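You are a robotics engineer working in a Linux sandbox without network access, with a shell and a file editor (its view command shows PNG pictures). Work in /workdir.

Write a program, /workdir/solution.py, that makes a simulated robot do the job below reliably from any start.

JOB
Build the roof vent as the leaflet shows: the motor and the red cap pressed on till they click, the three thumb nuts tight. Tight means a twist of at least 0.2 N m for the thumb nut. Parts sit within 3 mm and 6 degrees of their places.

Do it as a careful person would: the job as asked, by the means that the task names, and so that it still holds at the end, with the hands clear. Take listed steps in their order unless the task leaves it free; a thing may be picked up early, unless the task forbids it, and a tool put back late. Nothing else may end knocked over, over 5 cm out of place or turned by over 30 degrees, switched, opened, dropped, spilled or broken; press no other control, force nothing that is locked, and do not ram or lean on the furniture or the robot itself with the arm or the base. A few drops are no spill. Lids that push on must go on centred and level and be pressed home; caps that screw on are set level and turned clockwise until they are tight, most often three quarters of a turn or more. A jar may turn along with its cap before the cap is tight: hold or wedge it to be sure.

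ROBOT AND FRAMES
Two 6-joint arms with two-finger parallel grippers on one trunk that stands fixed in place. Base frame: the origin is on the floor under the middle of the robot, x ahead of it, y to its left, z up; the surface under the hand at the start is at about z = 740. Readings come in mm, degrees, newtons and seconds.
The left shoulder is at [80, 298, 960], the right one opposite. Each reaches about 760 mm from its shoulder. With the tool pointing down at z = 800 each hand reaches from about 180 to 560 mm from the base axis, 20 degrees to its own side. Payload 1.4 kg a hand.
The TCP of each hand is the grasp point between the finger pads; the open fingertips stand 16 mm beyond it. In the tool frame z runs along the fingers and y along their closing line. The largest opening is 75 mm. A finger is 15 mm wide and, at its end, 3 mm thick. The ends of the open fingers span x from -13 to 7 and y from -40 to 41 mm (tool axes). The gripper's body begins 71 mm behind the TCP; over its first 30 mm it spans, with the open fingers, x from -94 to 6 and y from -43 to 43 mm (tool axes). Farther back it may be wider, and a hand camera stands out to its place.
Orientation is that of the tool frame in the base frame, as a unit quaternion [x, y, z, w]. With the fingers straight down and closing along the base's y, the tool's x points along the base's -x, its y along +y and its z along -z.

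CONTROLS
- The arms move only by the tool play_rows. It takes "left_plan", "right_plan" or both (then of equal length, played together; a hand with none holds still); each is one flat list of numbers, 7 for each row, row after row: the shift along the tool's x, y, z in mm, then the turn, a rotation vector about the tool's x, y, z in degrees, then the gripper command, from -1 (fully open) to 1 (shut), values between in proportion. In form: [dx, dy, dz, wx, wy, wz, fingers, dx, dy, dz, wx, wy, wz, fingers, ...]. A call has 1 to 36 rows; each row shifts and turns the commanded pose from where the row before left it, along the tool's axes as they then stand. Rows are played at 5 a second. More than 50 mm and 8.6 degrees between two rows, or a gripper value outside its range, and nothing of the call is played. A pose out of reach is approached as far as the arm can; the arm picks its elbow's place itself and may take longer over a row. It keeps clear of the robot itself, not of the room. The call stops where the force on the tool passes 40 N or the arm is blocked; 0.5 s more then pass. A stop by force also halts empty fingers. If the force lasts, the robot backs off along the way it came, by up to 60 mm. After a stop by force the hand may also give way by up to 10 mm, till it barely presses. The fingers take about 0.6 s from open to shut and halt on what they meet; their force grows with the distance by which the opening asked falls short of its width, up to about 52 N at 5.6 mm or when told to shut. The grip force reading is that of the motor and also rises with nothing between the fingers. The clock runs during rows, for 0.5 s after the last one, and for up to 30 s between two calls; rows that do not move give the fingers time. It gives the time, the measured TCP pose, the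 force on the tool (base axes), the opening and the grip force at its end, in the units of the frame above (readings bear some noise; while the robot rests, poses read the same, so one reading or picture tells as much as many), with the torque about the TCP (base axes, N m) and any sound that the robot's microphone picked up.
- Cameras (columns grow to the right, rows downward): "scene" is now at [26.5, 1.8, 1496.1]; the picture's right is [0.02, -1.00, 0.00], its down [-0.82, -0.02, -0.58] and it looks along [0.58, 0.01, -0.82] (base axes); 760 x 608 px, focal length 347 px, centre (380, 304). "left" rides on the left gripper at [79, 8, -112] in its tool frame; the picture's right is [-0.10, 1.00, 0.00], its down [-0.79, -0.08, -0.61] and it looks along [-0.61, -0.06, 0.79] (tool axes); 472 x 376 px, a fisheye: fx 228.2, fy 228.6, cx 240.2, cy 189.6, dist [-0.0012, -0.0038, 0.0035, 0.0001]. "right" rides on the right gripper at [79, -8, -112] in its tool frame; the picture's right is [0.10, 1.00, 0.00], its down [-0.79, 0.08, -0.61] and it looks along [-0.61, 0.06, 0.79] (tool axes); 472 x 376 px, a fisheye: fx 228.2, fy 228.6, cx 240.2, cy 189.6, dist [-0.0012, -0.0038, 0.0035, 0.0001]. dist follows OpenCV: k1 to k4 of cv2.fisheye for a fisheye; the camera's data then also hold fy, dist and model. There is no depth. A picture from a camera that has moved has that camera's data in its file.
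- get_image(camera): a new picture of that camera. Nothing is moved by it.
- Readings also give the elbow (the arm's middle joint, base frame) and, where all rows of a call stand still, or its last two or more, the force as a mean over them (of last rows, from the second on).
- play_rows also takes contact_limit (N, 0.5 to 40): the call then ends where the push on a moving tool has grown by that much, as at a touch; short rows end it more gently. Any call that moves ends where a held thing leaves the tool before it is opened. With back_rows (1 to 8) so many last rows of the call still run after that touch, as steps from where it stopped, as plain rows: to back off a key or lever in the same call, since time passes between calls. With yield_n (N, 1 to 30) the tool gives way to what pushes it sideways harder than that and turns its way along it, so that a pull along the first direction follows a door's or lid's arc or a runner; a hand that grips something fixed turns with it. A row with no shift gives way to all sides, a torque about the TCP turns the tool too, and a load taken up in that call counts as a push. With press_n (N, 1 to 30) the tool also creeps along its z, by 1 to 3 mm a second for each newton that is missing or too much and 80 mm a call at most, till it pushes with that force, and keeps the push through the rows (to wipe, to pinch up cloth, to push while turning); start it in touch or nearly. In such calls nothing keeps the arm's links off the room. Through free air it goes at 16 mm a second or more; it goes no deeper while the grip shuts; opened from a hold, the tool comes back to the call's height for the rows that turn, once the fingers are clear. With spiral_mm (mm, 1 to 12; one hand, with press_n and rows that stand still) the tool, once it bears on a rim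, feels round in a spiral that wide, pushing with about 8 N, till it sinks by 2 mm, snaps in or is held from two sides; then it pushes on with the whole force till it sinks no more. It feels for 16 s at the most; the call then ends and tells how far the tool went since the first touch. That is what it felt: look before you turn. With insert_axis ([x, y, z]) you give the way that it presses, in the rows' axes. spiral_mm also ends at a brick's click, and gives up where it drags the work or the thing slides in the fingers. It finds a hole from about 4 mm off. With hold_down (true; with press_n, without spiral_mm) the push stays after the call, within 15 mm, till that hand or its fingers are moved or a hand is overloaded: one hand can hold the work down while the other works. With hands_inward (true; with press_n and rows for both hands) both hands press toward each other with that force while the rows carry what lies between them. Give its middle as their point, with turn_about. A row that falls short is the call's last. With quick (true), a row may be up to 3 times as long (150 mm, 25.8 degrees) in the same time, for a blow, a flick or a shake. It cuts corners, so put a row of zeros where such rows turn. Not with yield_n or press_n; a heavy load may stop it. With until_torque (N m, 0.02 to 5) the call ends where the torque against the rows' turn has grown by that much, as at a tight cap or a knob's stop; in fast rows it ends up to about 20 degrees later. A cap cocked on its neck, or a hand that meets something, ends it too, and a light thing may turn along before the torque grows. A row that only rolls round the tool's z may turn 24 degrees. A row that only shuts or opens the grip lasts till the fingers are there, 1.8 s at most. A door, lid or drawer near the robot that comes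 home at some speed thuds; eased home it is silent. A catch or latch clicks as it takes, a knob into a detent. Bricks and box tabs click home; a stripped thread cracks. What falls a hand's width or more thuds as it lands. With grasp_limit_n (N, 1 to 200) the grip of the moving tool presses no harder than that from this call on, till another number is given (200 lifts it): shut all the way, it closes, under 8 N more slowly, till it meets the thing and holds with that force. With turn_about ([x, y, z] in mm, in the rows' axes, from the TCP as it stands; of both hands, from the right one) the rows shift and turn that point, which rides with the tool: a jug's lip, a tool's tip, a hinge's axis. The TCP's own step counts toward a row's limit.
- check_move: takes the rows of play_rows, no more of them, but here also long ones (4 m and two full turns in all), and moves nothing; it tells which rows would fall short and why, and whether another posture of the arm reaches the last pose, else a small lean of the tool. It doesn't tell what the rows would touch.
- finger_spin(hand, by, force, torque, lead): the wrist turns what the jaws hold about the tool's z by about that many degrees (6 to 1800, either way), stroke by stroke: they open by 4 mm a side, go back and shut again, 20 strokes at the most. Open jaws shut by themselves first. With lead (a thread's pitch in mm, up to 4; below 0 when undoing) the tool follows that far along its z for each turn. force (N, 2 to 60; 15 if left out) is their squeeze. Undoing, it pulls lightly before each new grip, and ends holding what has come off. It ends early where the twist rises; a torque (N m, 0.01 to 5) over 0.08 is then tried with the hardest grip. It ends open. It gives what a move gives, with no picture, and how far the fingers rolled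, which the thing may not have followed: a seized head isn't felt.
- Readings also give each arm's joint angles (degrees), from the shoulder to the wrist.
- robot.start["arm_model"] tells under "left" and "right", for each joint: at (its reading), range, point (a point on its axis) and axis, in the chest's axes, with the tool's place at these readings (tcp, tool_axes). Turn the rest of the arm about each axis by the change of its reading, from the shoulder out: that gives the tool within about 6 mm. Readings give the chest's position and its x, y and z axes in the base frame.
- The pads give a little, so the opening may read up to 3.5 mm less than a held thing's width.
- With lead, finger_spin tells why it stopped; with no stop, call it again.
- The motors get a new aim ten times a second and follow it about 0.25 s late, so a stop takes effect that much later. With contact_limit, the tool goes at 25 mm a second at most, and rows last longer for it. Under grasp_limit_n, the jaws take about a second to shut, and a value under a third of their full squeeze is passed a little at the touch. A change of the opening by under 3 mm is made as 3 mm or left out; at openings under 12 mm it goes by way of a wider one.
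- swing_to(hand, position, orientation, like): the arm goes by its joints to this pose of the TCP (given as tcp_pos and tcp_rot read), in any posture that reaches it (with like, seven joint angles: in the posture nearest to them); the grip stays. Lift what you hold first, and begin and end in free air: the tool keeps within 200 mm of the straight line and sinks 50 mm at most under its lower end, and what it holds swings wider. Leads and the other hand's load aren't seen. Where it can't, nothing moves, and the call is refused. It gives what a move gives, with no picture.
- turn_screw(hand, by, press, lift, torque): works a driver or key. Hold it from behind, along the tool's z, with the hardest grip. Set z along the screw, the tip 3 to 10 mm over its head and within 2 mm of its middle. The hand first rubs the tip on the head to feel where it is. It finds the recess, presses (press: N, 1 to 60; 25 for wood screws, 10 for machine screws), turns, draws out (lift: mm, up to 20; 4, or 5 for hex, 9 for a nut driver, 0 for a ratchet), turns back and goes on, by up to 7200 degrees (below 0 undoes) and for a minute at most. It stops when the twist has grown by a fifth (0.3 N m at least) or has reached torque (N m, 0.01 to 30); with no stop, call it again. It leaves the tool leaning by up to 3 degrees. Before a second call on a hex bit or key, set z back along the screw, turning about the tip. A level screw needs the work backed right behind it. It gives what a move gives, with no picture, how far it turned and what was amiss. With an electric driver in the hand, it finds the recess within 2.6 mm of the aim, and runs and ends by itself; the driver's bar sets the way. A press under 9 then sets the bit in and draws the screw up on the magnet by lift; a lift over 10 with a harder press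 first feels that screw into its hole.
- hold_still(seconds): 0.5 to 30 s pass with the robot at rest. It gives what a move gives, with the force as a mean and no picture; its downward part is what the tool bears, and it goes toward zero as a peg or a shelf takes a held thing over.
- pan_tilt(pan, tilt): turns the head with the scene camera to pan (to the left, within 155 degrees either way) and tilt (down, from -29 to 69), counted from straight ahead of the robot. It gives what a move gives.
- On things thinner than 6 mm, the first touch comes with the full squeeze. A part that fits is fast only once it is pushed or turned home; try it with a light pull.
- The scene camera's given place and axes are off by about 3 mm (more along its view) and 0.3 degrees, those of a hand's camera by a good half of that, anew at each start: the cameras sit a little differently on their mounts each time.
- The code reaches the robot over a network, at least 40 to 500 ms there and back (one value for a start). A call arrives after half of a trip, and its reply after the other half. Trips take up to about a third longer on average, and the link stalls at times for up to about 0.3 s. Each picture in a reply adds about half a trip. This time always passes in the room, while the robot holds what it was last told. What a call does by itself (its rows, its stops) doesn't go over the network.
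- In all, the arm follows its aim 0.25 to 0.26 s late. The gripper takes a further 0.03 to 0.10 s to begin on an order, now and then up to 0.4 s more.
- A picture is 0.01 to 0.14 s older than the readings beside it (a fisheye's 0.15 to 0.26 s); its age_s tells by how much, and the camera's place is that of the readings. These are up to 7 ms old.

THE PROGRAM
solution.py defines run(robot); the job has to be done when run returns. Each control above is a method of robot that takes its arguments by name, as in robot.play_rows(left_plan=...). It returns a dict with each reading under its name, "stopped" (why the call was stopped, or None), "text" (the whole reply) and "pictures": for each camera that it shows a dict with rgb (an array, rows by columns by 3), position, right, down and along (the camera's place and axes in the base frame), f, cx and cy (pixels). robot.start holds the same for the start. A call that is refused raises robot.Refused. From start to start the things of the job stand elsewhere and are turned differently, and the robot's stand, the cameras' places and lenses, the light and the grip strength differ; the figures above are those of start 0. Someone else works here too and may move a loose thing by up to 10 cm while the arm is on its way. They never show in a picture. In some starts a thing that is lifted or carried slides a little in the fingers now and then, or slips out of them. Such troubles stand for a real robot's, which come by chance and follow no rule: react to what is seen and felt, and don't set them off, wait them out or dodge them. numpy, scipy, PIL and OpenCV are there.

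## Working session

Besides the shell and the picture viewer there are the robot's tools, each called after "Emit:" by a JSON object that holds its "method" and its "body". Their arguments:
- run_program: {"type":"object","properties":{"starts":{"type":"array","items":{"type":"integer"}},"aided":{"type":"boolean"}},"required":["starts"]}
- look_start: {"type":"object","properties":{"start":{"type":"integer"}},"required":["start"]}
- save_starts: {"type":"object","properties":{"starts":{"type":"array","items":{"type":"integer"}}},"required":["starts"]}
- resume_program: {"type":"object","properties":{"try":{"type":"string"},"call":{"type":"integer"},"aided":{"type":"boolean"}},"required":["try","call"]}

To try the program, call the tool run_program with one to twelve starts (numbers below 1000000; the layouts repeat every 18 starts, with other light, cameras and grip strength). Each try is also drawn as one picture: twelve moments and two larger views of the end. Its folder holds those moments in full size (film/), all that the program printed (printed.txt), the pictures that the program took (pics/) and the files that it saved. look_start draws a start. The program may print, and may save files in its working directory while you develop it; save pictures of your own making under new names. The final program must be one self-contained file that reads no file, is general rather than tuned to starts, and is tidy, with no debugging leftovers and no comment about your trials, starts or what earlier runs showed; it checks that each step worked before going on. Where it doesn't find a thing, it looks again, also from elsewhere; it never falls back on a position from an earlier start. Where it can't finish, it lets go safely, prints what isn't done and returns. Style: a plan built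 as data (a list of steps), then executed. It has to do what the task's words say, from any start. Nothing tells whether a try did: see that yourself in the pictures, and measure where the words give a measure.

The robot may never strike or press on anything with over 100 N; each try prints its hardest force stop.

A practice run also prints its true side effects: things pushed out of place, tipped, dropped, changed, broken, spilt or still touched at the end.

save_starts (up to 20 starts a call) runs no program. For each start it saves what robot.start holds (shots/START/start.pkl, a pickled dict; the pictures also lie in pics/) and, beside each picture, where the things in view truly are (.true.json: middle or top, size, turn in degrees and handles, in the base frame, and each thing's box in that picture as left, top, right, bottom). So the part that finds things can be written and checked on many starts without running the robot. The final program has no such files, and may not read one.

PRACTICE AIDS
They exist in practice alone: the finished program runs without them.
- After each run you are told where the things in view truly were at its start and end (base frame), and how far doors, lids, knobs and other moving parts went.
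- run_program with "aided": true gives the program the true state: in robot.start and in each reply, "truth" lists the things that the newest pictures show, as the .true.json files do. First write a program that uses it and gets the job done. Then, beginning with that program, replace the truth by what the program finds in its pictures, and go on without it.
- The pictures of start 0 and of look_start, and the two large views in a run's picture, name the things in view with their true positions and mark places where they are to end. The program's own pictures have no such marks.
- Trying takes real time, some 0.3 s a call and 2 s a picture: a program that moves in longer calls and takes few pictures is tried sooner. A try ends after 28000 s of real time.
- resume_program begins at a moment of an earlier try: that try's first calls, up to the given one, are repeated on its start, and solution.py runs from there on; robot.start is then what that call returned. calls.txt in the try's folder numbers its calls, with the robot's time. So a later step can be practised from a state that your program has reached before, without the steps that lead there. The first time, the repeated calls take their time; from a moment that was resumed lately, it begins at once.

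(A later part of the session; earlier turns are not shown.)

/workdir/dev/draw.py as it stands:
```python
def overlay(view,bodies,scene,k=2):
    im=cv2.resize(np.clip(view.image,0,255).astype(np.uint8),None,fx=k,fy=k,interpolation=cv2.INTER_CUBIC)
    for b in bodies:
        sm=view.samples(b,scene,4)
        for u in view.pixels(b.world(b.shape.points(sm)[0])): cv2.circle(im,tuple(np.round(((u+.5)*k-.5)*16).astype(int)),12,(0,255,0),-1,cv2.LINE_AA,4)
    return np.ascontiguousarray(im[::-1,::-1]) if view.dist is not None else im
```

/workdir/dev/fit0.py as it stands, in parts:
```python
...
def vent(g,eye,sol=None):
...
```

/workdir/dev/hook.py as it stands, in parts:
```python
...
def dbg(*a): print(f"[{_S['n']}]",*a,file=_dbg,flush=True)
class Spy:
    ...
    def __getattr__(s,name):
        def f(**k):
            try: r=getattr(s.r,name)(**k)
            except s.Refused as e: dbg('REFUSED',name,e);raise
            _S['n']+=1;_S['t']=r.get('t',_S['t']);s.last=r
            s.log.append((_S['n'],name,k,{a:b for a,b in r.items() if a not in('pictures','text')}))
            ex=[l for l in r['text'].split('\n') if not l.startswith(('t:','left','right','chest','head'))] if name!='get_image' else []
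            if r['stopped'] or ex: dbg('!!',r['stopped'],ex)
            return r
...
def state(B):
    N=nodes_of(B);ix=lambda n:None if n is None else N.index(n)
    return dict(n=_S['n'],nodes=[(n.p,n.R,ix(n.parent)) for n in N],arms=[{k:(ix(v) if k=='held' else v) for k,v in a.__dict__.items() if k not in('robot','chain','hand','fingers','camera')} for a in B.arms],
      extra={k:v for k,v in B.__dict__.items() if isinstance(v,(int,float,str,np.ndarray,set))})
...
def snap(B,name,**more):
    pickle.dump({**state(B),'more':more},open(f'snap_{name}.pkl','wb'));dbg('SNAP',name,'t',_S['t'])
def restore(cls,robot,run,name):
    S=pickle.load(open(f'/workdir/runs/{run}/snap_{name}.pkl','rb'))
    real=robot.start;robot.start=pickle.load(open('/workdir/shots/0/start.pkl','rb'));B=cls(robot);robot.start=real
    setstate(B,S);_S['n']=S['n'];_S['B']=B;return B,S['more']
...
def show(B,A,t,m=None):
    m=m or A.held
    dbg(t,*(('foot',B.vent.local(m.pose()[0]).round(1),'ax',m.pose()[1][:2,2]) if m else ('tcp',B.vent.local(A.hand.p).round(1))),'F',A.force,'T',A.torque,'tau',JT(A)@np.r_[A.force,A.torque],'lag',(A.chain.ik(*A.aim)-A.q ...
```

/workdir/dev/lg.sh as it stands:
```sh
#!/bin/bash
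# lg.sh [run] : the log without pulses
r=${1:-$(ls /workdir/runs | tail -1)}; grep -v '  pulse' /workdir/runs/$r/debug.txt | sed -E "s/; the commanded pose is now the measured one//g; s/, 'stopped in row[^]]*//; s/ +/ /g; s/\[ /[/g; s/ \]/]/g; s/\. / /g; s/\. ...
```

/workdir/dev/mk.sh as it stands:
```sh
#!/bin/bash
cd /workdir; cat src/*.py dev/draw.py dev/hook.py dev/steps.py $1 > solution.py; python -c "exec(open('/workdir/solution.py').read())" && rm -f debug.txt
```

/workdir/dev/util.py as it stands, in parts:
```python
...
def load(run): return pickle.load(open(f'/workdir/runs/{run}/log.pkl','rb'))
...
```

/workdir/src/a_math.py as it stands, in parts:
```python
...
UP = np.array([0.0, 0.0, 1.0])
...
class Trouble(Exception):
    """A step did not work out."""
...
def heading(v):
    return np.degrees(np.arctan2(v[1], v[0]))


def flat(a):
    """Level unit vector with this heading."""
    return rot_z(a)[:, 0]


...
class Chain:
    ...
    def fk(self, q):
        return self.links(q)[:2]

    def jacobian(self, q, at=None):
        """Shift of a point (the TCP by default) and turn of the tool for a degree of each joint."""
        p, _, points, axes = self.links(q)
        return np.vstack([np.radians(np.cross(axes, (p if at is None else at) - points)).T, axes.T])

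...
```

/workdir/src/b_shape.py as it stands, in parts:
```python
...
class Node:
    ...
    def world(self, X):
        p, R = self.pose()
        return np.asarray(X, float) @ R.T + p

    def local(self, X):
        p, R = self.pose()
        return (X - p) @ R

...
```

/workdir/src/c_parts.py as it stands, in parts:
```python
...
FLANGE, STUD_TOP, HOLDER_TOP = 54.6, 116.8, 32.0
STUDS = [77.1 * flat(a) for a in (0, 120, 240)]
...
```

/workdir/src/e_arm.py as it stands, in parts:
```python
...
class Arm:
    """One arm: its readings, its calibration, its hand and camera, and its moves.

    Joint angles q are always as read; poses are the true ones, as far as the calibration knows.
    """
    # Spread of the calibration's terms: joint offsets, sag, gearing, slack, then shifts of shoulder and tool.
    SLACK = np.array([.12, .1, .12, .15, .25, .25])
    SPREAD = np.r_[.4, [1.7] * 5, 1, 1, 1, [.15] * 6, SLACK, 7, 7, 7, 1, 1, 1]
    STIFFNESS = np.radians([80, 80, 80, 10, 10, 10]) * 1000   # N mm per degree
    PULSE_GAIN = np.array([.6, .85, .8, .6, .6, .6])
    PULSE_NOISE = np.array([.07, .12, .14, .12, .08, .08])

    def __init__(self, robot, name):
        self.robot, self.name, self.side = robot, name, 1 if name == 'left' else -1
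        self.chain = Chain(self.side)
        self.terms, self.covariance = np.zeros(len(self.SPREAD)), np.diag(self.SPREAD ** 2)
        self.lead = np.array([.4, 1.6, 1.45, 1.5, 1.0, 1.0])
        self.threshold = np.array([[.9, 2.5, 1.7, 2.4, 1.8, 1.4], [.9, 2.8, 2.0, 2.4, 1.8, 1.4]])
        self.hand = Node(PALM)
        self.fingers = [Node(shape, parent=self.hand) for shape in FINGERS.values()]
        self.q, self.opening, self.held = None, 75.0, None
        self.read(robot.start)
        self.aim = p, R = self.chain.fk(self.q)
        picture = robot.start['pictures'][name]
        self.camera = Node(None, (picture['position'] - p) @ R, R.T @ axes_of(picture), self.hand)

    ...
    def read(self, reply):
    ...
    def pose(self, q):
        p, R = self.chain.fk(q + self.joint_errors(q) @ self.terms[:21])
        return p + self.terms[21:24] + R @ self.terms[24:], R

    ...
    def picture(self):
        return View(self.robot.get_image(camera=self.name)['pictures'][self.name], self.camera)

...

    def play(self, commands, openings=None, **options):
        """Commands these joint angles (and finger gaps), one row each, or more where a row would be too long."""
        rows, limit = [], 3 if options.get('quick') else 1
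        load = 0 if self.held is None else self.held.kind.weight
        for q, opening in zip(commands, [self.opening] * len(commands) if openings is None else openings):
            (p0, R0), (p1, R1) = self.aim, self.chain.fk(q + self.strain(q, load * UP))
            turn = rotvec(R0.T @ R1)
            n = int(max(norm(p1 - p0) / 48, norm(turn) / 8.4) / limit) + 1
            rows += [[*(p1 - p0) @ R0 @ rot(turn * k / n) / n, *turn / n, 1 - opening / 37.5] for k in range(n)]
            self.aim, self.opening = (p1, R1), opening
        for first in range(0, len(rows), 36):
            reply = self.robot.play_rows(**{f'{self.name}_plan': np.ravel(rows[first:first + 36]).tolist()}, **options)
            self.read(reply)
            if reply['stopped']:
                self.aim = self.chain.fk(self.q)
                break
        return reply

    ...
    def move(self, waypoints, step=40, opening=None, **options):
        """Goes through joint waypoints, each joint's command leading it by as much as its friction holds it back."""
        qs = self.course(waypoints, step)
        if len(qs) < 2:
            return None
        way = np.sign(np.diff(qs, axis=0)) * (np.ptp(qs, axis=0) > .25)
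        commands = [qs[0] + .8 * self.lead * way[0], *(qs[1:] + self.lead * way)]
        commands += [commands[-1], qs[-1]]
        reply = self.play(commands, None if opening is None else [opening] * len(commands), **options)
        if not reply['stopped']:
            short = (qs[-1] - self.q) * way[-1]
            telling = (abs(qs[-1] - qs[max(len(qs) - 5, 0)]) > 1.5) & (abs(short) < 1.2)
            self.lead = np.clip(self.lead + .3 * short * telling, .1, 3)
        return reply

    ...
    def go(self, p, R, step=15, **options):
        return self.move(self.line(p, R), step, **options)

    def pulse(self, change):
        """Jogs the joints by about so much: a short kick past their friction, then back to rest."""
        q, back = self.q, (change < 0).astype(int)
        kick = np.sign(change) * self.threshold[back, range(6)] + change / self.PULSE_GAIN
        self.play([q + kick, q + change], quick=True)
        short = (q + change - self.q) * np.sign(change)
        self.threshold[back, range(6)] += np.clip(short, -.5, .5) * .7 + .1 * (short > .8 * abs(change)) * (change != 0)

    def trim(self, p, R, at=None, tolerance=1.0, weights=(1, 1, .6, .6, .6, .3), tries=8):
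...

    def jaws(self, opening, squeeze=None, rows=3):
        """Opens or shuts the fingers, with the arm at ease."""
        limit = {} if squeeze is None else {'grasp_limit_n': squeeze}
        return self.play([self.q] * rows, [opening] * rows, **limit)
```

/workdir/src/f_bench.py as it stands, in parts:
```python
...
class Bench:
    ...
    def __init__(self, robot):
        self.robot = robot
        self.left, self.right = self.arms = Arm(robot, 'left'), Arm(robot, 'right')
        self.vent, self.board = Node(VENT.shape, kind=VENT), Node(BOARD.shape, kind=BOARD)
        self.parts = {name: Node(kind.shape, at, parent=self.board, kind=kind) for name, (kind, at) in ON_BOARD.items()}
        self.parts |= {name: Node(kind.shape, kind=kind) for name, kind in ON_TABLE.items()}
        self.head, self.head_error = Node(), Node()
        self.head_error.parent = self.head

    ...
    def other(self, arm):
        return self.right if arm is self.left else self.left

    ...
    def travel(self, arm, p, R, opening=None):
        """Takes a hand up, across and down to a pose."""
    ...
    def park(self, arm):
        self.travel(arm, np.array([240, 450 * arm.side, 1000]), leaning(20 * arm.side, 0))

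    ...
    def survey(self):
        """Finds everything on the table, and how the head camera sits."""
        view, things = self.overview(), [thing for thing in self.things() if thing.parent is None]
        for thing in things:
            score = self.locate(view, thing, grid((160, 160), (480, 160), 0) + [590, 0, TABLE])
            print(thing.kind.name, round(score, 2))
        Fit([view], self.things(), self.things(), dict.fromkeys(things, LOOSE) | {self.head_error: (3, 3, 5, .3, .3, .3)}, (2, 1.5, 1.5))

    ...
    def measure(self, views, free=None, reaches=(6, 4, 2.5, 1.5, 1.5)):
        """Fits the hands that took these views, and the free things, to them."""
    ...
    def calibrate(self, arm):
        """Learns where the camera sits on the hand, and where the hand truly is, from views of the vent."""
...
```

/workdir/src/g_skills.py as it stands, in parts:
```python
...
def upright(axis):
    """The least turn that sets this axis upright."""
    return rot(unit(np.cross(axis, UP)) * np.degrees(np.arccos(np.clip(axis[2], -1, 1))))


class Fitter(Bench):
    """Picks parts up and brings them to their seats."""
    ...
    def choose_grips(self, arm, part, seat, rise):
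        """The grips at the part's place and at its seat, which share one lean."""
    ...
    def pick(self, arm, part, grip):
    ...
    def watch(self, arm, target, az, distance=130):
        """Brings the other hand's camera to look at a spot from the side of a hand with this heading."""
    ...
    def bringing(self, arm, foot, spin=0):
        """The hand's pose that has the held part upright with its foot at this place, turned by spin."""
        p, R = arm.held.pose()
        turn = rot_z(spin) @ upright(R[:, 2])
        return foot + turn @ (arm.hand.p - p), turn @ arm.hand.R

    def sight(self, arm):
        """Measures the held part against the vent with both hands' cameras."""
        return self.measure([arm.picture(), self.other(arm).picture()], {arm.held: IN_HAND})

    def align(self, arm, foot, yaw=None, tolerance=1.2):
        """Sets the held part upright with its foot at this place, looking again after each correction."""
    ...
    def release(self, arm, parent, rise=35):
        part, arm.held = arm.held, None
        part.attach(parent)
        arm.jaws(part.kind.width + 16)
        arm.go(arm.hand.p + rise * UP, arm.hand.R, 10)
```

```bash
cd /workdir && dev/lg.sh 010_start0 | cut -c1-230 | tail -22; echo; dev/lg.sh 011_start0 | cut -c1-230 | tail -32
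```

```text
[58] 30 foot [2.1 -1.5 12] ax [-0.03 0.02] F [-1.7 0.2 2.8] T [0.24 0.13 0.03] tau [0.38 -1.13 -0.29 0.19 0.02 -0.06] lag [0 0 -0 0 0 0]
[59] !! stopped in row 7 (left hand): the arm was blocked ['stops so far: 3']
[59] 35 foot [3.7 -3 11] ax [-0.08 0.04] F [-1 -0.2 1.3] T [0.31 0.13 0.06] tau [0.35 -0.36 0.04 0.24 0.07 -0.08] lag [-0 -0 0 -0 -0 -0]
[60] !! None ['stops so far: 3']
[60] 0 foot [4.7 -3.5 12.4] ax [-0.08 0.05] F [-2.7 2.3 2.7] T [0.06 0.08 0.05] tau [-0.42 -0.89 0.22 0.41 0.16 -0.01] lag [-0 0.1 0.1 0.1 -0.1 0]
[62] M1 l[0.5 0.7 0.3][-0.1 -0.4 0.1] r[0 0.1 0][0 -0 0] motor[1.6 0 -2.4][-0.3 2.8 0] 0.84/58 vent 0.57/480
[62] seen foot [3 -1.5 13.2] ax [-0.05 0.02] F [-2.7 2.3 2.7] T [0.06 0.08 0.05] tau [-0.42 -0.89 0.22 0.41 0.16 -0.01] lag [-0 0.1 0.1 0.1 -0.1 0]
[63] !! None ['stops so far: 3']
[63] (0, 2) foot [1.5 -4 13.4] ax [-0.05 0.02] F [-0.3 4.6 2.5] T [-0.34 0.13 -0.08] tau [-2.2 -1.08 -0.14 0.1 0.34 0.03] lag [1.7 0 -0 0 -0.2 -0.1]
[64] !! None ['stops so far: 3']
[64] (0, -2) foot [4.5 1.8 13.2] ax [-0.04 0.02] F [-3 -1.6 2.6] T [0.29 -0.24 0.11] tau [1.62 -1.28 -0.45 -0.08 -0.13 -0.07] lag [-1.3 -0 0 -0.1 0.1 0.1]
[65] !! None ['stops so far: 3']
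[65] (4, 6) foot [4.5 1.9 13.2] ax [-0.05 0.01] F [-3.2 0.8 1.6] T [-0.3 0.17 -0.13] tau [0.68 -0.42 0.41 0.39 -0.46 0.19] lag [-0.4 0 -0.2 0.2 4.6 -0.7]
[66] !! None ['stops so far: 3']
[66] (4, -6) foot [2.2 -3.2 13.4] ax [-0.04 0.02] F [-2.5 1.7 2.5] T [0.27 -0.29 0.15] tau [-0.27 -1.07 -0.07 0.13 0.42 -0.18] lag [-0 -0.1 0.3 -0.3 -4.3 0.6]
[67] !! None ['stops so far: 3']
[67] (5, 6) foot [2.5 -2.4 13.3] ax [-0.04 0.03] F [-2.9 1.9 2.6] T [0.68 -0.47 -0.2] tau [0.1 -1 0.1 0.26 0.47 -0.75] lag [0 0.1 -0.2 0.1 -0.7 4.8]
[68] !! None ['stops so far: 3']
[68] (5, -6) foot [3 -0.8 13.2] ax [-0.05 0.01] F [-1.7 1.2 0.1] T [-0.61 0.2 0.16] tau [-0.27 0.14 0.48 0.26 -0.28 0.56] lag [-0 0 -0.1 0 0.3 -3.6]
[69] !! None ['stops so far: 3']
[69] SNAP pressed t 143.5
[69] END robot t 143.5 real 46 cpu 1

[113] SNAP cap_over t 229.0
[114] !! None ['the left tool went since the first touch: [1.0, 0.4, -2.0]']
[114] spiral foot [4.7 -4.2 68.3] ax [-0.06 -0] F [-5.6 5.7 9.9] T [-0.04 0.03 -0.02] tau [-1.23 -4.74 -1.46 0.67 0.32 -0.07] lag [-0.7 -1.5 -5.6 8.5 -1.9 -0.8]
[116] M15 l[1.4 2.8 1.8][0.2 -0.1 0.1] r[0 0 0][0 -0 0] cap[0 0 0][0 0 0] 0.00/0 vent 0.61/544
[116] seen foot [6.2 -1.3 70.1] ax [-0.06 -0] F [-5.6 5.7 9.9] T [-0.04 0.03 -0.02] tau [-1.23 -4.74 -1.46 0.67 0.32 -0.07] lag [-0.7 -1.5 -5.6 8.5 -1.9 -0.8]
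[117] jaws (33.2,) gap 33.0 grip 0.6 F [-7 6 18]
[118] move l to [589 2 853] err [-0.5 -0.8 -34.9] dq [-0 -2 -5 6 -0 -0] eq [0.6 1.7 4.8 -6.6 1.9 0.1] F [-8 7 18] gap 33.0
[120] M16 l[0.5 1.6 1.3][0.2 -0.1 0.1] r[-0 0.1 0][-0 -0 0] cap[0 0 0][0 0 0] 0.00/0 vent 0.59/521
[120] placed cap [0 0 70.13] [-0 -0]
[120] SNAP cap t 255.9
[120] grips [(9, 40, -1), (-41, 40, -1)]
[121] move l to [648 453 821] err [-46 -458.1 -12.5] dq [-46 -5 11 -9 -7 1] eq [46.6 6.9 -10.1 2.8 8 -1.1] F [-3 3 12] gap 75.0
[122] M17 l[0.1 0.3 -0.1][0.1 -0.1 0] vent 0.82/386
[124] move l to [659 453 784] err [-42.9 -450.8 29.9] dq [-46 -0 6 -5 -8 1] eq [43.9 6.7 -21.4 16.7 4.2 0.7] F [-15 -1 15] gap 44.5
[125] M18 l[-0.5 -0.1 0.9][-0.3 0.2 -0.1] vent 0.28/140
[133] trim False 8 [-50.1 -466.1 36.4] [2.2 -2.6 -41]
[134] jaws (0, 40, 7) gap 30.9 grip 40.6 F [-5 6 10]
[134] Traceback (most recent call last):
 File "solution.py", line 1083, in run
 try: f(R)
 ~^^^
 File "solution.py", line 1114, in run
 for n in ('wheel','cap','screen'): over(B,L,n);down(B,L,n)
 ~~~~^^^^^^^
 File "solution.py", line 1096, in over
 B.pick(A,m,g0)
 ~~~~~~^^^^^^^^
 File "solution.py", line 960, in pick
 raise Trouble(f'the jaws missed the {kind.name}')
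<run_path>.Trouble: the jaws missed the fly screen

[134] END robot t 278.8 real 348 cpu 18
```

```bash
cd /workdir && python - <<'E'
import re
p='src/e_arm.py';s=open(p).read()
s=s.replace('''    PULSE_GAIN = np.array([.6, .85, .8, .6, .6, .6])
    PULSE_NOISE = np.array([.07, .12, .14, .12, .08, .08])

    def __init__(self, robot, name):
        self.robot, self.name, self.side = robot, name, 1 if name == 'left' else -1
''','''    FRICTION = np.array([[.5, .44, 1.15, 1.5, .9, .92], [.62, .44, 1.3, 1.8, 1.12, 1.02]])   # degrees, forward and back
    PULSE_START = np.array([1.2, 1.55, 1.5, 1.25, 1.45, 1.3])
    PULSE_GAIN = np.array([.45, .85, .8, .55, .5, .5])
    PULSE_NOISE = np.array([.07, .12, .14, .12, .08, .08])

    def __init__(self, robot, name, pair):
        self.robot, self.name, self.pair, self.side = robot, name, pair, 1 if name == 'left' else -1
''')
s=s.replace('''        self.lead = np.array([.4, 1.6, 1.45, 1.5, 1.0, 1.0])
        self.threshold = np.array([[.9, 2.5, 1.7, 2.4, 1.8, 1.4], [.9, 2.8, 2.0, 2.4, 1.8, 1.4]])
''','''        self.extra_lead, self.extra_kick = np.zeros((2, 6)), np.zeros((2, 6))
''')
s=s.replace('''    def play(self, commands''','''    def lead(self, q, way):
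        """How far the commands must run ahead of the joints, against friction, to move them this way."""
        p, R = self.chain.fk(q)
        friction = self.FRICTION + self.extra_lead
        friction[:, 1] -= self.chain.jacobian(q, p - 110 * R[:, 2])[2, 1] * np.array([.143, .235])
        return np.sign(way) * np.where(way > 0, *friction)

    def play(self, commands''')
s=s.replace('''            self.read(reply)
            if reply['stopped']:''','''            for arm in self.pair:
                arm.read(reply)
            if reply['stopped']:''')
s=s.replace('''        commands = [qs[0] + .8 * self.lead * way[0], *(qs[1:] + self.lead * way)]
''','''        commands = [qs[0] + .8 * self.lead(qs[0], way[0])] + [q + self.lead(q, w) for q, w in zip(qs[1:], way)]
''')
s=s.replace('''            self.lead = np.clip(self.lead + .3 * short * telling, .1, 3)
''','''            self.extra_lead[(way[-1] < 0).astype(int), range(6)] += .2 * short * telling
            self.extra_lead = self.extra_lead.clip(-.4 * self.FRICTION.max(0) - .2, .8)
''')
s=s.replace('''        kick = np.sign(change) * self.threshold[back, range(6)] + change / self.PULSE_GAIN
''','''        kick = self.PULSE_START * self.lead(q, change) + np.sign(change) * self.extra_kick[back, range(6)] + change / self.PULSE_GAIN
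''')
s=s.replace('''        self.threshold[back, range(6)] += np.clip(short, -.5, .5) * .7 + .1 * (short > .8 * abs(change)) * (change != 0)
''','''        self.extra_kick[back, range(6)] += .6 * np.clip(short, -.5, .5) + .12 * (short > .8 * abs(change))
        self.extra_kick = self.extra_kick.clip(-.8, 1.2)
''')
s=s.replace('''    def jaws(self''','''    def dip(self, depth):
        """Lowers the hand (or lifts it) by the shoulder alone, which keeps the other joints where they are."""
        change = np.eye(6)[1] * depth / -self.chain.jacobian(self.q)[2, 1]
        lead = self.q + self.lead(self.q, change)
        return self.play([lead + k * change for k in (0, .25, .5, .75, 1, 1)] + [self.q + change])

    def drift(self):
        """How far the hand moves to the side for each millimetre of a dip."""
        way = self.chain.jacobian(self.q)[:3, 1]
        return way / -way[2] + UP

    def push(self, force):
        """Presses straight down with about this force, and eases off."""
        strain = self.strain(self.q, -force * UP).clip(-WRIST_GIVE, None)
        strain[3:] = strain[3:].clip(-WRIST_GIVE, WRIST_GIVE)
        strain += self.lead(self.q, np.eye(6)[1])
        return self.play([self.q + k * strain for k in (.3, .55, .8, 1, 1, 1, .5, 0)])

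    def jaws(self''').replace("strain = self.strain(self.q, -force * UP).clip(-WRIST_GIVE, None)","strain = self.strain(self.q, -force * UP)").replace("WRIST_GIVE","5")
open(p,'w').write(s)
p='src/f_bench.py';s=open(p).read()
s=s.replace("""        self.left, self.right = self.arms = Arm(robot, 'left'), Arm(robot, 'right')
""","""        self.arms = []
        self.arms += [Arm(robot, name, self.arms) for name in ('left', 'right')]
        self.left, self.right = self.arms
""")
open(p,'w').write(s)
p='dev/hook.py';s=open(p).read()
s=s.replace("'robot','chain','hand'","'robot','pair','chain','hand'")
s=s.replace("ex=[l for l in r['text'].split('\\n') if not l.startswith(('t:','left','right','chest','head'))]","ex=[l for l in r['text'].split('\\n') if not l.startswith(('t:','left','right','chest','head','stops so'))]")
s=s.replace("_S['n']+=1;","_S['n']+=1;_S['truth']=r.get('truth') or _S.get('truth');")
s+='''
def truth(B,*names):
    for t in _S.get('truth') or []:
        if any(n in t['name'] for n in names) and abs(np.array(t.get('middle',t.get('top'))[:2])-B.vent.p[:2]).max()<130: dbg('   TRUTH',t['name'],B.vent.local(np.array(t.get('middle',t.get('top')),float)).round(1),{k:v for k,v in t.items() if k not in('name','middle','box','size')})
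'''
open(p,'w').write(s)
E
python - <<'E'
import json;print(json.load(open('/workdir/shots/0/pics/000_scene.true.json')))
import pickle
for n,name,k,r in pickle.load(open('/workdir/runs/010_start0/calls.pkl','rb')):
    ex={a:b for a,b in r.items() if not a.startswith(('left','right','chest','head','truth'))}
    if len(ex)>3: print(n,ex)
E
ls /workdir/shots/0 /workdir/shots/0/pics
```

```text
{'time_s': 0.0, 'things': [{'name': 'fan wheel', 'centre': [627.0, 190.0, 752.0], 'size': [98.0, 100.0, 24.0], 'yaw': -73.0, 'tilt': 0, 'foot_top_z': [740.0, 764.0], 'box': [297, 266, 333, 296]}, {'name': 'fly screen', 'centre': [667.0, 397.0, 764.0], 'size': [125.0, 125.0, 49.0], 'yaw': -61.0, 'tilt': 0, 'foot_top_z': [740.0, 789.0], 'box': [215, 241, 267, 285]}, {'name': 'vent dome', 'centre': [559.0, -236.0, 768.0], 'size': [211.0, 208.0, 56.0], 'yaw': -93.0, 'tilt': 0, 'foot_top_z': [740.0, 796.0], 'box': [432, 282, 509, 340]}, {'name': 'spacer sleeve', 'centre': [479.0, 293.0, 777.0], 'size': [14.0, 14.0, 50.0], 'yaw': -80.0, 'tilt': 0, 'foot_top_z': [752.0, 802.0], 'box': [257, 311, 268, 326]}, {'name': 'spacer sleeve', 'centre': [488.0, 244.0, 777.0], 'size': [14.0, 14.0, 50.0], 'yaw': -80.0, 'tilt': 0, 'foot_top_z': [752.0, 802.0], 'box': [278, 308, 288, 324]}, {'name': 'spacer sleeve', 'centre': [496.0, 195.0, 777.0], 'size': [14.0, 14.0, 50.0], 'yaw': -80.0, 'tilt': 0, 'foot_top_z': [752.0, 802.0], 'box': [299, 306, 308, 322]}, {'name': 'fan motor', 'centre': [467.0, 344.0, 786.0], 'size': [32.0, 32.0, 84.0], 'yaw': -80.0, 'tilt': 0, 'foot_top_z': [744.0, 828.0], 'box': [240, 315, 251, 334]}, {'name': 'shaft cap', 'centre': [411.0, 334.0, 761.0], 'size': [19.0, 19.0, 18.0], 'yaw': -80.0, 'tilt': 0, 'foot_top_z': [752.0, 770.0], 'box': [239, 341, 246, 351]}, {'name': 'thumb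 nut', 'centre': [424.0, 284.0, 759.0], 'size': [27.0, 27.0, 15.0], 'yaw': -80.0, 'tilt': 0, 'foot_top_z': [752.0, 767.0], 'box': [257, 336, 270, 348]}, {'name': 'thumb nut', 'centre': [432.0, 235.0, 759.0], 'size': [27.0, 27.0, 15.0], 'yaw': -80.0, 'tilt': 0, 'foot_top_z': [752.0, 767.0], 'box': [278, 333, 291, 345]}, {'name': 'thumb nut', 'centre': [441.0, 185.0, 759.0], 'size': [27.0, 27.0, 15.0], 'yaw': -80.0, 'tilt': 0, 'foot_top_z': [752.0, 767.0], 'box': [300, 331, 311, 342]}, {'name': 'parts board', 'centre': [456.0, 264.0, 752.0], 'size': [206.0, 104.0, 24.0], 'yaw': -80.0, 'tilt': 0, 'foot_top_z': [740.0, 764.0], 'box': [231, 311, 319, 359]}]}
57 {'stopped': 'stopped in row 4 (left hand): the arm was blocked; the commanded pose is now the measured one', 't': 124.5, 'stops so far': 1, 'stopped in row 4 (left hand)': 'the arm was blocked; the commanded pose is now the measured one'}
58 {'stopped': 'stopped in row 7 (left hand): the arm was blocked; the commanded pose is now the measured one', 't': 126.7, 'stops so far': 2, 'stopped in row 7 (left hand)': 'the arm was blocked; the commanded pose is now the measured one'}
59 {'stopped': 'stopped in row 7 (left hand): the arm was blocked; the commanded pose is now the measured one', 't': 128.9, 'stops so far': 3, 'stopped in row 7 (left hand)': 'the arm was blocked; the commanded pose is now the measured one'}
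/workdir/shots/0:
pics
start.pkl

/workdir/shots/0/pics:
000_left.json
000_left.png
000_left.true.json
000_right.json
000_right.png
000_right.true.json
000_scene.json
000_scene.png
000_scene.true.json
```

```bash
cd /workdir && sed -i "s/t.get('middle',t.get('top'))/t['centre']/g; s/if k not in('name','middle','box','size')/if k in('yaw','tilt','foot_top_z')/" dev/hook.py && cat > dev/steps.py <<'E'
MOUTH={'motor':((0,0),32,14,22),'wheel':((0,0),97.5,60.4,4),'cap':((0,0),97.5,85,22),'screen':((0,0),65.2,54.6,4),'dome':((0,0),STUD_TOP-22,83,4),**{f'sleeve {k}':(STUDS[k][:2],STUD_TOP,54.6,4) for k in range(3)},**{f'nut {k}':(STUDS[k][:2],STUD_TOP,107,4) for k in range(3)}}
def begin(robot):
    B=Fitter(robot);L,R=B.arms
    for a in B.arms: B.park(a)
    B.survey()
    B.calibrate(R);B.park(R);B.calibrate(L);snap(B,'cal');return B
def over(B,A,name):
    m=B.parts[name];xy,zm,zs,f=MOUTH[name];seat,mouth=B.vent.world([*xy,zs]),B.vent.world([*xy,zm])
    g0,g1=B.choose_grips(A,m,seat,zm-zs+15)
    B.pick(A,m,g0)
    B.watch(A,mouth+10*UP,g1.az,130+(m.kind.radius if m.kind.radius>55 else 0)*.7)
    B.travel(A,*B.bringing(A,mouth+(38 if name=='motor' else 14)*UP,g1.az-g0.az))
    B.sight(A);show(B,A,'first');truth(B,name.split()[0]);snap(B,name.replace(' ','')+'_over')
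def enter(B,A,name,off=(0,0,0)):
    m=B.parts[name];xy,zm,zs,f=MOUTH[name];mouth=B.vent.world([*xy,zm]);H=lambda:B.vent.local(m.pose()[0])[2]
    for attempt in range(4):
        B.align(A,mouth+3*UP-3*A.drift()+off,heading(B.vent.R[:,0]) if name=='dome' else None);show(B,A,'aligned');truth(B,name.split()[0])
        A.dip(H()-zm+7);show(B,A,'dipped')
        if H()<zm-3.5: return
        B.sight(A);show(B,A,'stuck');truth(B,name.split()[0])
        A.dip(H()-zm-5);show(B,A,'lifted')
    raise Trouble('no entry')
def seat(B,A,name):
    m=B.parts[name];xy,zm,zs,f=MOUTH[name];H=lambda:B.vent.local(m.pose()[0])[2]
    A.go(A.hand.p-(H()-zs+2)*UP,A.hand.R,8);show(B,A,'lowered')
    for force in ((4,) if f<10 else (12,17,22)):
        r=A.push(force);show(B,A,f'pushed {force}')
        if 'heard' in r['text']: dbg({k:v for k,v in r.items() if 'hear' in k or 'sound' in k});break
    B.release(A,B.vent)
    m.p,m.R=np.array([*xy,m.p[2]]),upright(m.R[:,2])@m.R
    B.measure([A.picture(),B.other(A).picture()],{m:(1,1,5,2,2,3)});dbg('placed',name,m.p,m.R[:2,2]);truth(B,name.split()[0]);snap(B,name.replace(' ',''))
def fit(B,A,name): over(B,A,name);enter(B,A,name);snap(B,name.replace(' ','')+'_in');seat(B,A,name)
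E
cat > dev/x4.py <<'E'
@guarded
def run(robot):
    B=begin(robot);L,R=B.arms
    for n in ('motor','wheel','cap'): fit(B,L,n)
E
dev/mk.sh dev/x4.py
```

```text
(no output)
```

Emit:
{"method": "run_program", "body": {"starts": [0], "aided": true}}

```text
start 0: the program ran to its end; ended at 125 s after 63 calls; force stops 0; side effects: vent motor is still touched; picture: runs/013_start0/film.png
truly, at the start (base frame, mm): fan wheel middle [627.0, 190.0, 752.0], turned -73.0 degrees; fly screen middle [667.0, 397.0, 764.0], turned -61.0 degrees; vent dome middle [559.0, -236.0, 768.0], turned -93.0 degrees; spacer sleeve middle [479.0, 293.0, 777.0], turned -80.0 degrees; spacer sleeve middle [488.0, 244.0, 777.0], turned -80.0 degrees; spacer sleeve middle [496.0, 195.0, 777.0], turned -80.0 degrees; fan motor middle [467.0, 344.0, 786.0], turned -80.0 degrees; shaft cap middle [411.0, 334.0, 761.0], turned -80.0 degrees; thumb nut middle [424.0, 284.0, 759.0], turned -80.0 degrees; thumb nut middle [432.0, 235.0, 759.0], turned -80.0 degrees; thumb nut middle [441.0, 185.0, 759.0], turned -80.0 degrees; parts board middle [456.0, 264.0, 752.0], turned -80.0 degrees
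truly, at the end (base frame, mm): fan wheel middle [627.0, 190.0, 752.0], turned -73.0 degrees; fly screen middle [667.0, 397.0, 764.0], turned -61.0 degrees; vent dome middle [559.0, -236.0, 768.0], turned -93.0 degrees; spacer sleeve middle [479.0, 293.0, 777.0], turned -80.0 degrees; spacer sleeve middle [488.0, 244.0, 777.0], turned -80.0 degrees; spacer sleeve middle [496.0, 195.0, 777.0], turned -80.0 degrees; fan motor middle [580.0, 0.0, 814.0], turned -117.0 degrees; shaft cap middle [411.0, 334.0, 761.0], turned -80.0 degrees; thumb nut middle [424.0, 284.0, 759.0], turned -80.0 degrees; thumb nut middle [432.0, 235.0, 759.0], turned -80.0 degrees; thumb nut middle [441.0, 185.0, 759.0], turned -80.0 degrees; leaflet middle [864.0, -22.0, 873.0], turned -77.0 degrees; parts board middle [456.0, 264.0, 752.0], turned -80.0 degrees
vent base 0.72
parts board 0.51
fan wheel 0.77
fly screen 0.96
dome 0.77
un
    for n in ('motor','wheel','cap'): fit(B,L,n)
                                      ~~~^^^^^^^
  File "solution.py", line 1160, in fit
    def fit(B,A,name): over(B,A,name);enter(B,A,name);snap(B,name.replace(' ','')+'_in');seat(B,A,name)
                                      ~~~~~^^^^^^^^^^
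  File "solution.py", line 1150, in enter
    raise Trouble('no entry')
<run_path>.Trouble: no entry
```

```bash
cd /workdir && dev/lg.sh | cut -c1-200; grep pulse runs/013_start0/debug.txt | cut -c1-120 | tail -16
```

```text
[1] move l to [240 450 1000] err [1.3 1.5 -0.7] dq [-42 1 0 -1 1 -22] eq [-0.1 0.2 -0 -0.4 0 -0] F [0 0 0] gap 75.0
[2] move r to [240 -450 1000] err [1 -0.8 -2] dq [-85 -24 32 -7 0 -64] eq [0.1 0 0.4 -0.7 0.2 0.2] F [0 -0 0] gap 75.0
[5] move r to [524 -27 930] err [1.5 1.5 0.9] dq [67 38 -31 -41 0 17] eq [-0.2 0.1 -0.2 -0.4 -0.9 -0.2] F [0 0 0] gap 75.0
[6] M1 r[9 1 -4.3][0.6 1.9 0.4] vent 0.92/444
[7] move r to [529 -88 905] err [1.1 -0.3 -0.2] dq [-14 -11 29 -25 -32 -28] eq [0.1 0 -0 -0.2 0.4 0.1] F [-1 1 0] gap 75.0
[8] M2 r[-0.6 1.3 0.5][0 -0.1 0.1] vent 0.89/418
[9] move r to [525 2 905] err [1.5 0.8 1] dq [22 8 -15 8 54 56] eq [-0.1 0.1 -0.3 -0.1 -0.3 -0.3] F [0 1 1] gap 75.0
[10] M3 r[1.5 -1.4 -1.3][-0.3 0.2 0.2] vent 0.88/421
[11] move r to [240 -450 1000] err [-0.8 1 -0.7] dq [-77 -36 18 59 -22 -43] eq [-0 0 0.2 0.1 -0.1 0.1] F [0 0 0] gap 75.0
[12] move l to [524 43 930] err [0.8 -0.2 1.9] dq [66 35 -27 -43 -1 16] eq [-0.1 -0.3 0.2 -0.4 -0.4 -0] F [1 0 0] gap 75.0
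[13] M4 l[3 8.1 1.3][-2.3 0.8 -1.9] vent 0.94/448
[14] move l to [529 103 905] err [-0.8 -0.4 -1.2] dq [-12 -7 23 -22 -30 -29] eq [0.1 0.1 0 0.1 -0 0.1] F [1 -0 0] gap 75.0
[15] M5 l[0.3 0.6 0.7][0.1 -0 -0.1] vent 0.90/422
[16] move l to [525 13 905] err [0.4 0.6 0.4] dq [21 8 -15 8 54 56] eq [-0.2 -0.2 0.2 -0.2 -0.4 -0.2] F [1 -1 1] gap 75.0
[17] M6 l[0.8 -0.1 -1.4][-0 0 -0] vent 0.93/457
[17] SNAP cal t 50.8
[17] grips [(7, 35, 1), (-29, 35, 1)]
[18] move l to [457 352 826] err [-0.1 0.7 -0.5] dq [-43 -20 47 -22 -21 -23] eq [-0 0.1 -0.1 0.1 0.1 -0.1] F [-1 -0 0] gap 75.0
[19] M7 l[-0.4 -2.5 -0.7][-0.4 -0.2 -0] motor[0.2 0.3 0.2][0 0.1 0] 0.78/88 vent 0.78/118
[20] move l to [471 351 789] err [0.7 1.5 1] dq [0 8 -2 -7 0 0] eq [-0.1 -0.1 0 -0.2 0.2 0] F [-0 1 -0] gap 58.0
[21] M8 l[0.7 -0 0.3][-0.1 -0.2 0] motor[-0 0.4 0.1][0.3 0.3 0] 0.68/95 vent 0.75/104
[22] trim True 1 [-0.3 0.5 0.4] [-0.4 -0.1 -0.1]
[23] jaws (0, 50, 7) gap 31.1 grip 52.0 F [0 -0 0]
[24] move l to [471 351 812] err [1.2 0.7 -0.7] dq [-0 -4 -1 6 -0 -0] eq [-0.1 0.3 -0.3 -0 -0 -0] F [1 0 -1] gap 31.1
[25] move r to [480 -70 877] err [-0.8 -0.6 -0.6] dq [66 20 14 -79 -7 12] eq [-0 -0.1 0.2 -0.1 -0 -0] F [-0 -1 -0] gap 75.0
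[26] move l to [583 9 852] err [-1.7 -0.9 1] dq [36 36 -75 38 -1 -0] eq [0 -0.5 0.9 -0.4 -0.5 -0.2] F [-3 2 -2] gap 31.1
[28] M9 l[0.7 1.2 0][0.3 -0 -0.1] r[-0.7 -0.1 -0.7][-0.3 0.1 0.1] motor[-0.3 0.3 0.1][0.4 -1.3 -0.2] 0.82/156 vent 0.88/805
[28] first foot [-0.6 0.6 71.1] ax [-0.02 0.02] F [-3.3 2.4 -2.4] T [-0.03 -0.02 -0.01] tau [-0.24 1.78 1.8 1.11 0.05 -0.02] lag [-0 -0 -1.2 -0.3 0.5 0.3]
[28] TRUTH fan motor [-5.4 -6.7 112] {'yaw': -118.0, 'tilt': 0, 'foot_top_z': [809.0, 894.0]}
[28] SNAP motor_over t 77.8
[29] move l to [584 8 820] err [1.1 0.1 3.5] dq [0 4 -1 -2 0 -0] eq [-0.1 -0.6 0.5 -0.5 0.1 0.1] F [-2 1 -2] gap 30.9
[30] trim True 1 [-0.6 0.8 -0.4] [-0.2 0.3 0.5]
[32] M10 l[0.1 1.1 -0.3][0.1 0 0.3] r[-0 0 0.1][-0 0 -0] motor[0.3 0.5 -0.3][-0.4 0.2 0.2] 0.70/124 vent 0.82/785
[36] trim True 4 [-0.3 -0.1 0.1] [-0.5 0.4 0.3]
[38] M11 l[-0.7 -0.6 -0.3][0 0.1 0] r[0.1 -0.2 0.1][-0 -0 -0] motor[-0.4 -0.2 -0.1][0.1 -0.7 -0.2] 0.70/124 vent 0.81/768
[38] aligned foot [-0.4 -1.2 35.1] ax [-0 0.02] F [2.2 -1.2 -0.3] T [0.02 -0.02 0.02] tau [-0.07 -0.18 -0.56 -0.54 0.05 0] lag [-0 -0.5 -0.3 -0.8 0 -0]
[38] TRUTH fan motor [-4.4 -8.7 75] {'yaw': -117.0, 'tilt': 2, 'foot_top_z': [773.0, 858.0]}
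[39] dipped foot [-1.2 -0.1 32.6] ax [0 0.02] F [-2.3 0.5 -0.4] T [-0.01 0 -0.01] tau [0.45 0.55 0.72 0.54 -0.13 0.02] lag [0 0.3 -0.4 -0.7 -0 0]
[41] M12 l[0.1 -0.3 0.7][-0 -0.1 0] r[-0 0 0.1][0 0 0] motor[0.2 0.1 0.4][-0.1 0.8 -0] 0.71/123 vent 0.82/781
[41] stuck foot [-1 -0.4 32.9] ax [0.01 0.01] F [-2.3 0.5 -0.4] T [-0.01 0 -0.01] tau [0.45 0.55 0.72 0.54 -0.13 0.02] lag [0 0.3 -0.4 -0.7 -0 0]
[41] TRUTH fan motor [-4.4 -8.7 74] {'yaw': -117.0, 'tilt': 2, 'foot_top_z': [771.0, 856.0]}
[42] lifted foot [-0.6 -0.7 34.1] ax [0.01 0.01] F [1.1 -0.9 -1.5] T [0 -0.02 -0.06] tau [0.19 0.66 0.13 -0.18 -0.06 -0.04] lag [-0 -0.8 -0.3 -0.7 -0.1 0]
[43] trim True 1 [-0.2 0.1 -0.9] [-0.1 0.3 -0.7]
[45] M13 l[-0.1 0.4 -0.5][0 0.1 0.1] r[0 -0.1 0][-0 -0 -0] motor[-0.1 0.2 0.2][-0.2 0 0] 0.70/121 vent 0.79/757
[45] aligned foot [0.5 0.2 33.4] ax [0.01 -0] F [2.7 -1.3 -1.1] T [-0.01 -0.02 0] tau [-0.14 0.19 -0.43 -0.58 0.04 -0.01] lag [-0 -0.6 -0.3 -0.8 -0 0.2]
[45] TRUTH fan motor [-3.4 -7.7 74] {'yaw': -117.0, 'tilt': 2, 'foot_top_z': [772.0, 857.0]}
[46] dipped foot [-0.5 0.1 29.5] ax [0.01 -0] F [1.9 -1 0.5] T [-0.01 0.02 0.03] tau [-0.09 -0.59 -0.73 -0.52 0.02 0.03] lag [-0 -0.1 -0.4 -0.6 0 0]
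[48] M14 l[0.3 0.4 0.1][-0 -0 0.1] r[-0 0 -0][-0 0 -0] motor[-0.2 0 -0.5][-0 -0.9 -0.1] 0.68/110 vent 0.81/763
[48] stuck foot [-0.2 0.6 30.1] ax [-0 0] F [1.9 -1 0.5] T [-0.01 0.02 0.03] tau [-0.09 -0.59 -0.73 -0.52 0.02 0.03] lag [-0 -0.1 -0.4 -0.6 0 0]
[48] TRUTH fan motor [-4.4 -7.7 71] {'yaw': -117.0, 'tilt': 2, 'foot_top_z': [768.0, 853.0]}
[49] lifted foot [0.5 0.6 36] ax [-0.01 0.01] F [3.1 -1.7 -1.1] T [0.01 0.03 0] tau [-0.06 0.18 -0.52 -0.65 0.01 0] lag [0 -0.4 -0.7 -0.8 0 -0]
[49] trim True 0 [-0.2 1 1] [-0.5 -0.6 -0]
[51] M15 l[-0.3 -0.3 -0.4][0 0 -0] r[0 0 0][-0 -0 0] motor[0.1 -0.1 0.1][-0 0.3 -0.1] 0.74/129 vent 0.80/760
[51] aligned foot [0.1 0.3 35.6] ax [-0 0.01] F [3.1 -1.7 -1.1] T [0.01 0.03 0] tau [-0.06 0.18 -0.52 -0.65 0.01 0] lag [0 -0.4 -0.7 -0.8 0 -0]
[51] TRUTH fan motor [-4.4 -7.7 76] {'yaw': -117.0, 'tilt': 2, 'foot_top_z': [773.0, 859.0]}
[52] dipped foot [-0.1 1 31.8] ax [-0 0.01] F [0.8 -0.7 -1] T [-0.02 0.02 -0.03] tau [0.15 0.44 0.08 -0.13 -0.07 0] lag [0.1 0.2 -0.5 -0.4 0.1 0]
[54] M16 l[-0.1 -0.5 0.3][0 -0 -0] r[-0 -0 -0][-0 0 0] motor[-0.2 0.1 0.3][-0.2 -0 -0.1] 0.73/124 vent 0.82/785
[54] stuck foot [0.1 0.4 32] ax [-0 0] F [0.8 -0.7 -1] T [-0.02 0.02 -0.03] tau [0.15 0.44 0.08 -0.13 -0.07 0] lag [0.1 0.2 -0.5 -0.4 0.1 0]
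[54] TRUTH fan motor [-4.4 -7.7 73] {'yaw': -117.0, 'tilt': 2, 'foot_top_z': [770.0, 855.0]}
[55] lifted foot [1.6 -0.1 39.6] ax [-0.01 0.01] F [-0.3 -0.2 -0.8] T [0.02 0.02 -0.01] tau [0.2 0.51 0.35 0.14 -0.05 0] lag [0 -0.2 -0.5 -0.8 -0 -0]
[57] trim True 2 [-0.1 0.3 0.2] [-0.6 -0.4 0.4]
[59] M17 l[-0.2 -0.1 -0.1][0 0 -0.1] r[-0.2 -0.1 -0.3][-0 0.1 -0] motor[-0 -0.1 -0.1][0 -0.1 -0.2] 0.71/125 vent 0.82/773
[59] aligned foot [0.2 -0.2 35.3] ax [-0.01 0.01] F [2.3 -1.3 -1.8] T [0.01 -0.01 0.01] tau [-0.03 0.67 -0.08 -0.41 0.02 0] lag [0 -0.5 -0.3 -0.8 0 0.1]
[59] TRUTH fan motor [-4.4 -7.7 76] {'yaw': -117.0, 'tilt': 2, 'foot_top_z': [773.0, 858.0]}
[60] dipped foot [-0.5 0.3 32.2] ax [-0 0.01] F [-2 -0.1 -1.5] T [-0.01 -0.01 0] tau [0.66 1.1 0.95 0.51 -0.18 0.05] lag [-0 0.2 -0.4 -0.6 -0 0]
[62] M18 l[0.2 0 0.3][-0 -0 0] r[0 -0 0][0 0 -0] motor[0.1 0.2 0.1][-0.2 0.3 -0] 0.68/115 vent 0.82/778
[62] stuck foot [-0.2 0.5 32.3] ax [-0 0.01] F [-2 -0.1 -1.5] T [-0.01 -0.01 0] tau [0.66 1.1 0.95 0.51 -0.18 0.05] lag [-0 0.2 -0.4 -0.6 -0 0]
[62] TRUTH fan motor [-4.4 -7.7 73] {'yaw': -117.0, 'tilt': 2, 'foot_top_z': [770.0, 856.0]}
[63] lifted foot [0.5 0.1 34.1] ax [-0.01 0.01] F [2.5 -0.8 -1.2] T [0.05 0 -0.02] tau [-0.32 0.36 -0.24 -0.43 0.12 -0.06] lag [0 -0.8 -0.3 -0.7 0 0]
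[63] Traceback (most recent call last):
 File "solution.py", line 1116, in run
 try: f(R)
 ~^^^
 File "solution.py", line 1164, in run
 for n in ('motor','wheel','cap'): fit(B,L,n)
 ~~~^^^^^^^
 File "solution.py", line 1160, in fit
 def fit(B,A,name): over(B,A,name);enter(B,A,name);snap(B,name.replace(' ','')+'_in');seat(B,A,name)
 ~~~~~^^^^^^^^^^
 File "solution.py", line 1150, in enter
 raise Trouble('no entry')
<run_path>.Trouble: no entry

[63] END robot t 124.6 real 225 cpu 21
[22]   pulse [ 0.    0.66  0.   -0.34 -0.58  0.  ] [-0.12  0.59  0.08 -0.41 -0.82 -0.1 ]
[30]   pulse [0.   0.55 0.   0.   0.   0.44] [-0.05  0.65  0.07 -0.04 -0.07  0.43]
[33]   pulse [ 0.    0.    0.   -0.38 -0.49  0.11] [-0.04  0.02 -0.07  0.02 -0.62  0.09]
[34]   pulse [ 0.    0.    0.   -0.35  0.    0.  ] [-0.02 -0.04  0.06 -0.93  0.02  0.  ]
[35]   pulse [0.   0.   0.   0.54 0.   0.12] [-0.07 -0.01  0.    0.31 -0.01  0.07]
[36]   pulse [0.   0.   0.   0.24 0.   0.49] [ 0.03 -0.    0.    0.29 -0.01  0.51]
[43]   pulse [ 0.    0.    0.   -0.2   0.   -0.66] [ 0.01  0.01  0.03 -0.18  0.01 -0.82]
[56]   pulse [0.   0.38 0.   0.   0.   0.47] [ 0.03 -0.02  0.3   0.02  0.08  0.4 ]
[57]   pulse [ 0.    0.35  0.   -0.4   0.    0.15] [-0.01  0.33 -0.01 -0.33 -0.02  0.08]
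```

```bash
cd /workdir && cat >> dev/steps.py <<'E'
def wiggle(A,force,a0,a1,n=18):
    q=A.q;lead=A.lead(q,np.eye(6)[1]);cm=[q+lead]
    for k in range(n):
        cm.append(q+lead+A.strain(q,-force*min(1,(k+1)/4)*UP+(a0+(a1-a0)*k/(n-1))*flat(60*k)))
    return A.play(cm+[q+lead+A.strain(q,-force*UP)])
def probe(B,A,name,offs,how):
    m=B.parts[name];xy,zm,zs,f=MOUTH[name];mouth=B.vent.world([*xy,zm]);H=lambda:B.vent.local(m.pose()[0])[2]
    for off in offs:
        B.align(A,mouth+2.5*UP-2.5*A.drift()+[*off,0]);
        A.dip(H()-zm+3);a=B.vent.local(m.pose()[0])-[*xy,zm]
        how();A.play([A.q]*2);dbg('PROBE',off,'touch',a.round(1),'then',(B.vent.local(m.pose()[0])-[*xy,zm]).round(1),m.pose()[1][:2,2])
        A.go(A.hand.p+(zm+5-H())*UP,A.hand.R,8);B.sight(A)
E
cat > dev/x5.py <<'E'
@guarded
def run(robot):
    B,_=restore(Fitter,robot,'013_start0','motor_over');L,R=B.arms
    probe(B,L,'motor',[(0,0),(0,1.2),(-1.2,0)],lambda:L.push(6))
    probe(B,L,'motor',[(0,0),(0,1.5),(-1.5,0),(2,-2)],lambda:wiggle(L,3,1.5,3.5))
E
dev/mk.sh dev/x5.py
```

```text
(no output)
```

Emit:
{"method": "resume_program", "body": {"try": "013_start0", "call": 28, "aided": true}}

```text
start 0: the program ran to its end; ended at 194 s after 79 calls; force stops 0; side effects: vent motor is still touched; picture: runs/014_start0/film.png
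truly, at the start (base frame, mm): fan wheel middle [627.0, 190.0, 752.0], turned -73.0 degrees; fly screen middle [667.0, 397.0, 764.0], turned -61.0 degrees; vent dome middle [559.0, -236.0, 768.0], turned -93.0 degrees; spacer sleeve middle [479.0, 293.0, 777.0], turned -80.0 degrees; spacer sleeve middle [488.0, 244.0, 777.0], turned -80.0 degrees; spacer sleeve middle [496.0, 195.0, 777.0], turned -80.0 degrees; fan motor middle [467.0, 344.0, 786.0], turned -80.0 degrees; shaft cap middle [411.0, 334.0, 761.0], turned -80.0 degrees; thumb nut middle [424.0, 284.0, 759.0], turned -80.0 degrees; thumb nut middle [432.0, 235.0, 759.0], turned -80.0 degrees; thumb nut middle [441.0, 185.0, 759.0], turned -80.0 degrees; parts board middle [456.0, 264.0, 752.0], turned -80.0 degrees
truly, at the end (base frame, mm): fan wheel middle [627.0, 190.0, 752.0], turned -73.0 degrees; fly screen middle [667.0, 397.0, 764.0], turned -61.0 degrees; vent dome middle [559.0, -236.0, 768.0], turned -93.0 degrees; spacer sleeve middle [479.0, 293.0, 777.0], turned -80.0 degrees; spacer sleeve middle [488.0, 244.0, 777.0], turned -80.0 degrees; spacer sleeve middle [496.0, 195.0, 777.0], turned -80.0 degrees; fan motor middle [580.0, 0.0, 816.0], turned -116.0 degrees; shaft cap middle [411.0, 334.0, 761.0], turned -80.0 degrees; thumb nut middle [424.0, 284.0, 759.0], turned -80.0 degrees; thumb nut middle [432.0, 235.0, 759.0], turned -80.0 degrees; thumb nut middle [441.0, 185.0, 759.0], turned -80.0 degrees; leaflet middle [864.0, -22.0, 873.0], turned -77.0 degrees; parts board middle [456.0, 264.0, 752.0], turned -80.0 degrees
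```

```bash
cd /workdir && dev/lg.sh | grep -E 'PROBE|!!|END|Error|Trouble' | cut -c1-200
```

```text
[38] PROBE (0, 0) touch [-0.4 0.9 0.1] then [0.1 0.3 -14.8] [0.01 -0]
[46] PROBE (0, 1.2) touch [-1.2 0.6 0.4] then [-0.9 -0.6 -14.2] [0.01 -0]
[57] PROBE (-1.2, 0) touch [-1.2 0.7 2.2] then [-0.4 0.2 0.3] [0.01 -0]
[66] PROBE (0, 0) touch [-0.5 0.5 -0.3] then [0 0.7 -8] [0.01 -0]
[75] PROBE (0, 1.5) touch [-0.6 1.5 0.4] then [0.4 1.3 -8.8] [0.01 -0.01]
[88] PROBE (-1.5, 0) touch [-0.9 0 0.8] then [-0.1 0.2 -7.8] [0.02 -0]
[104] PROBE (2, -2) touch [1.9 -1.3 2.8] then [0.6 1.2 -8.6] [0.02 -0.01]
[107] END robot t 192.5 real 253 cpu 15
```

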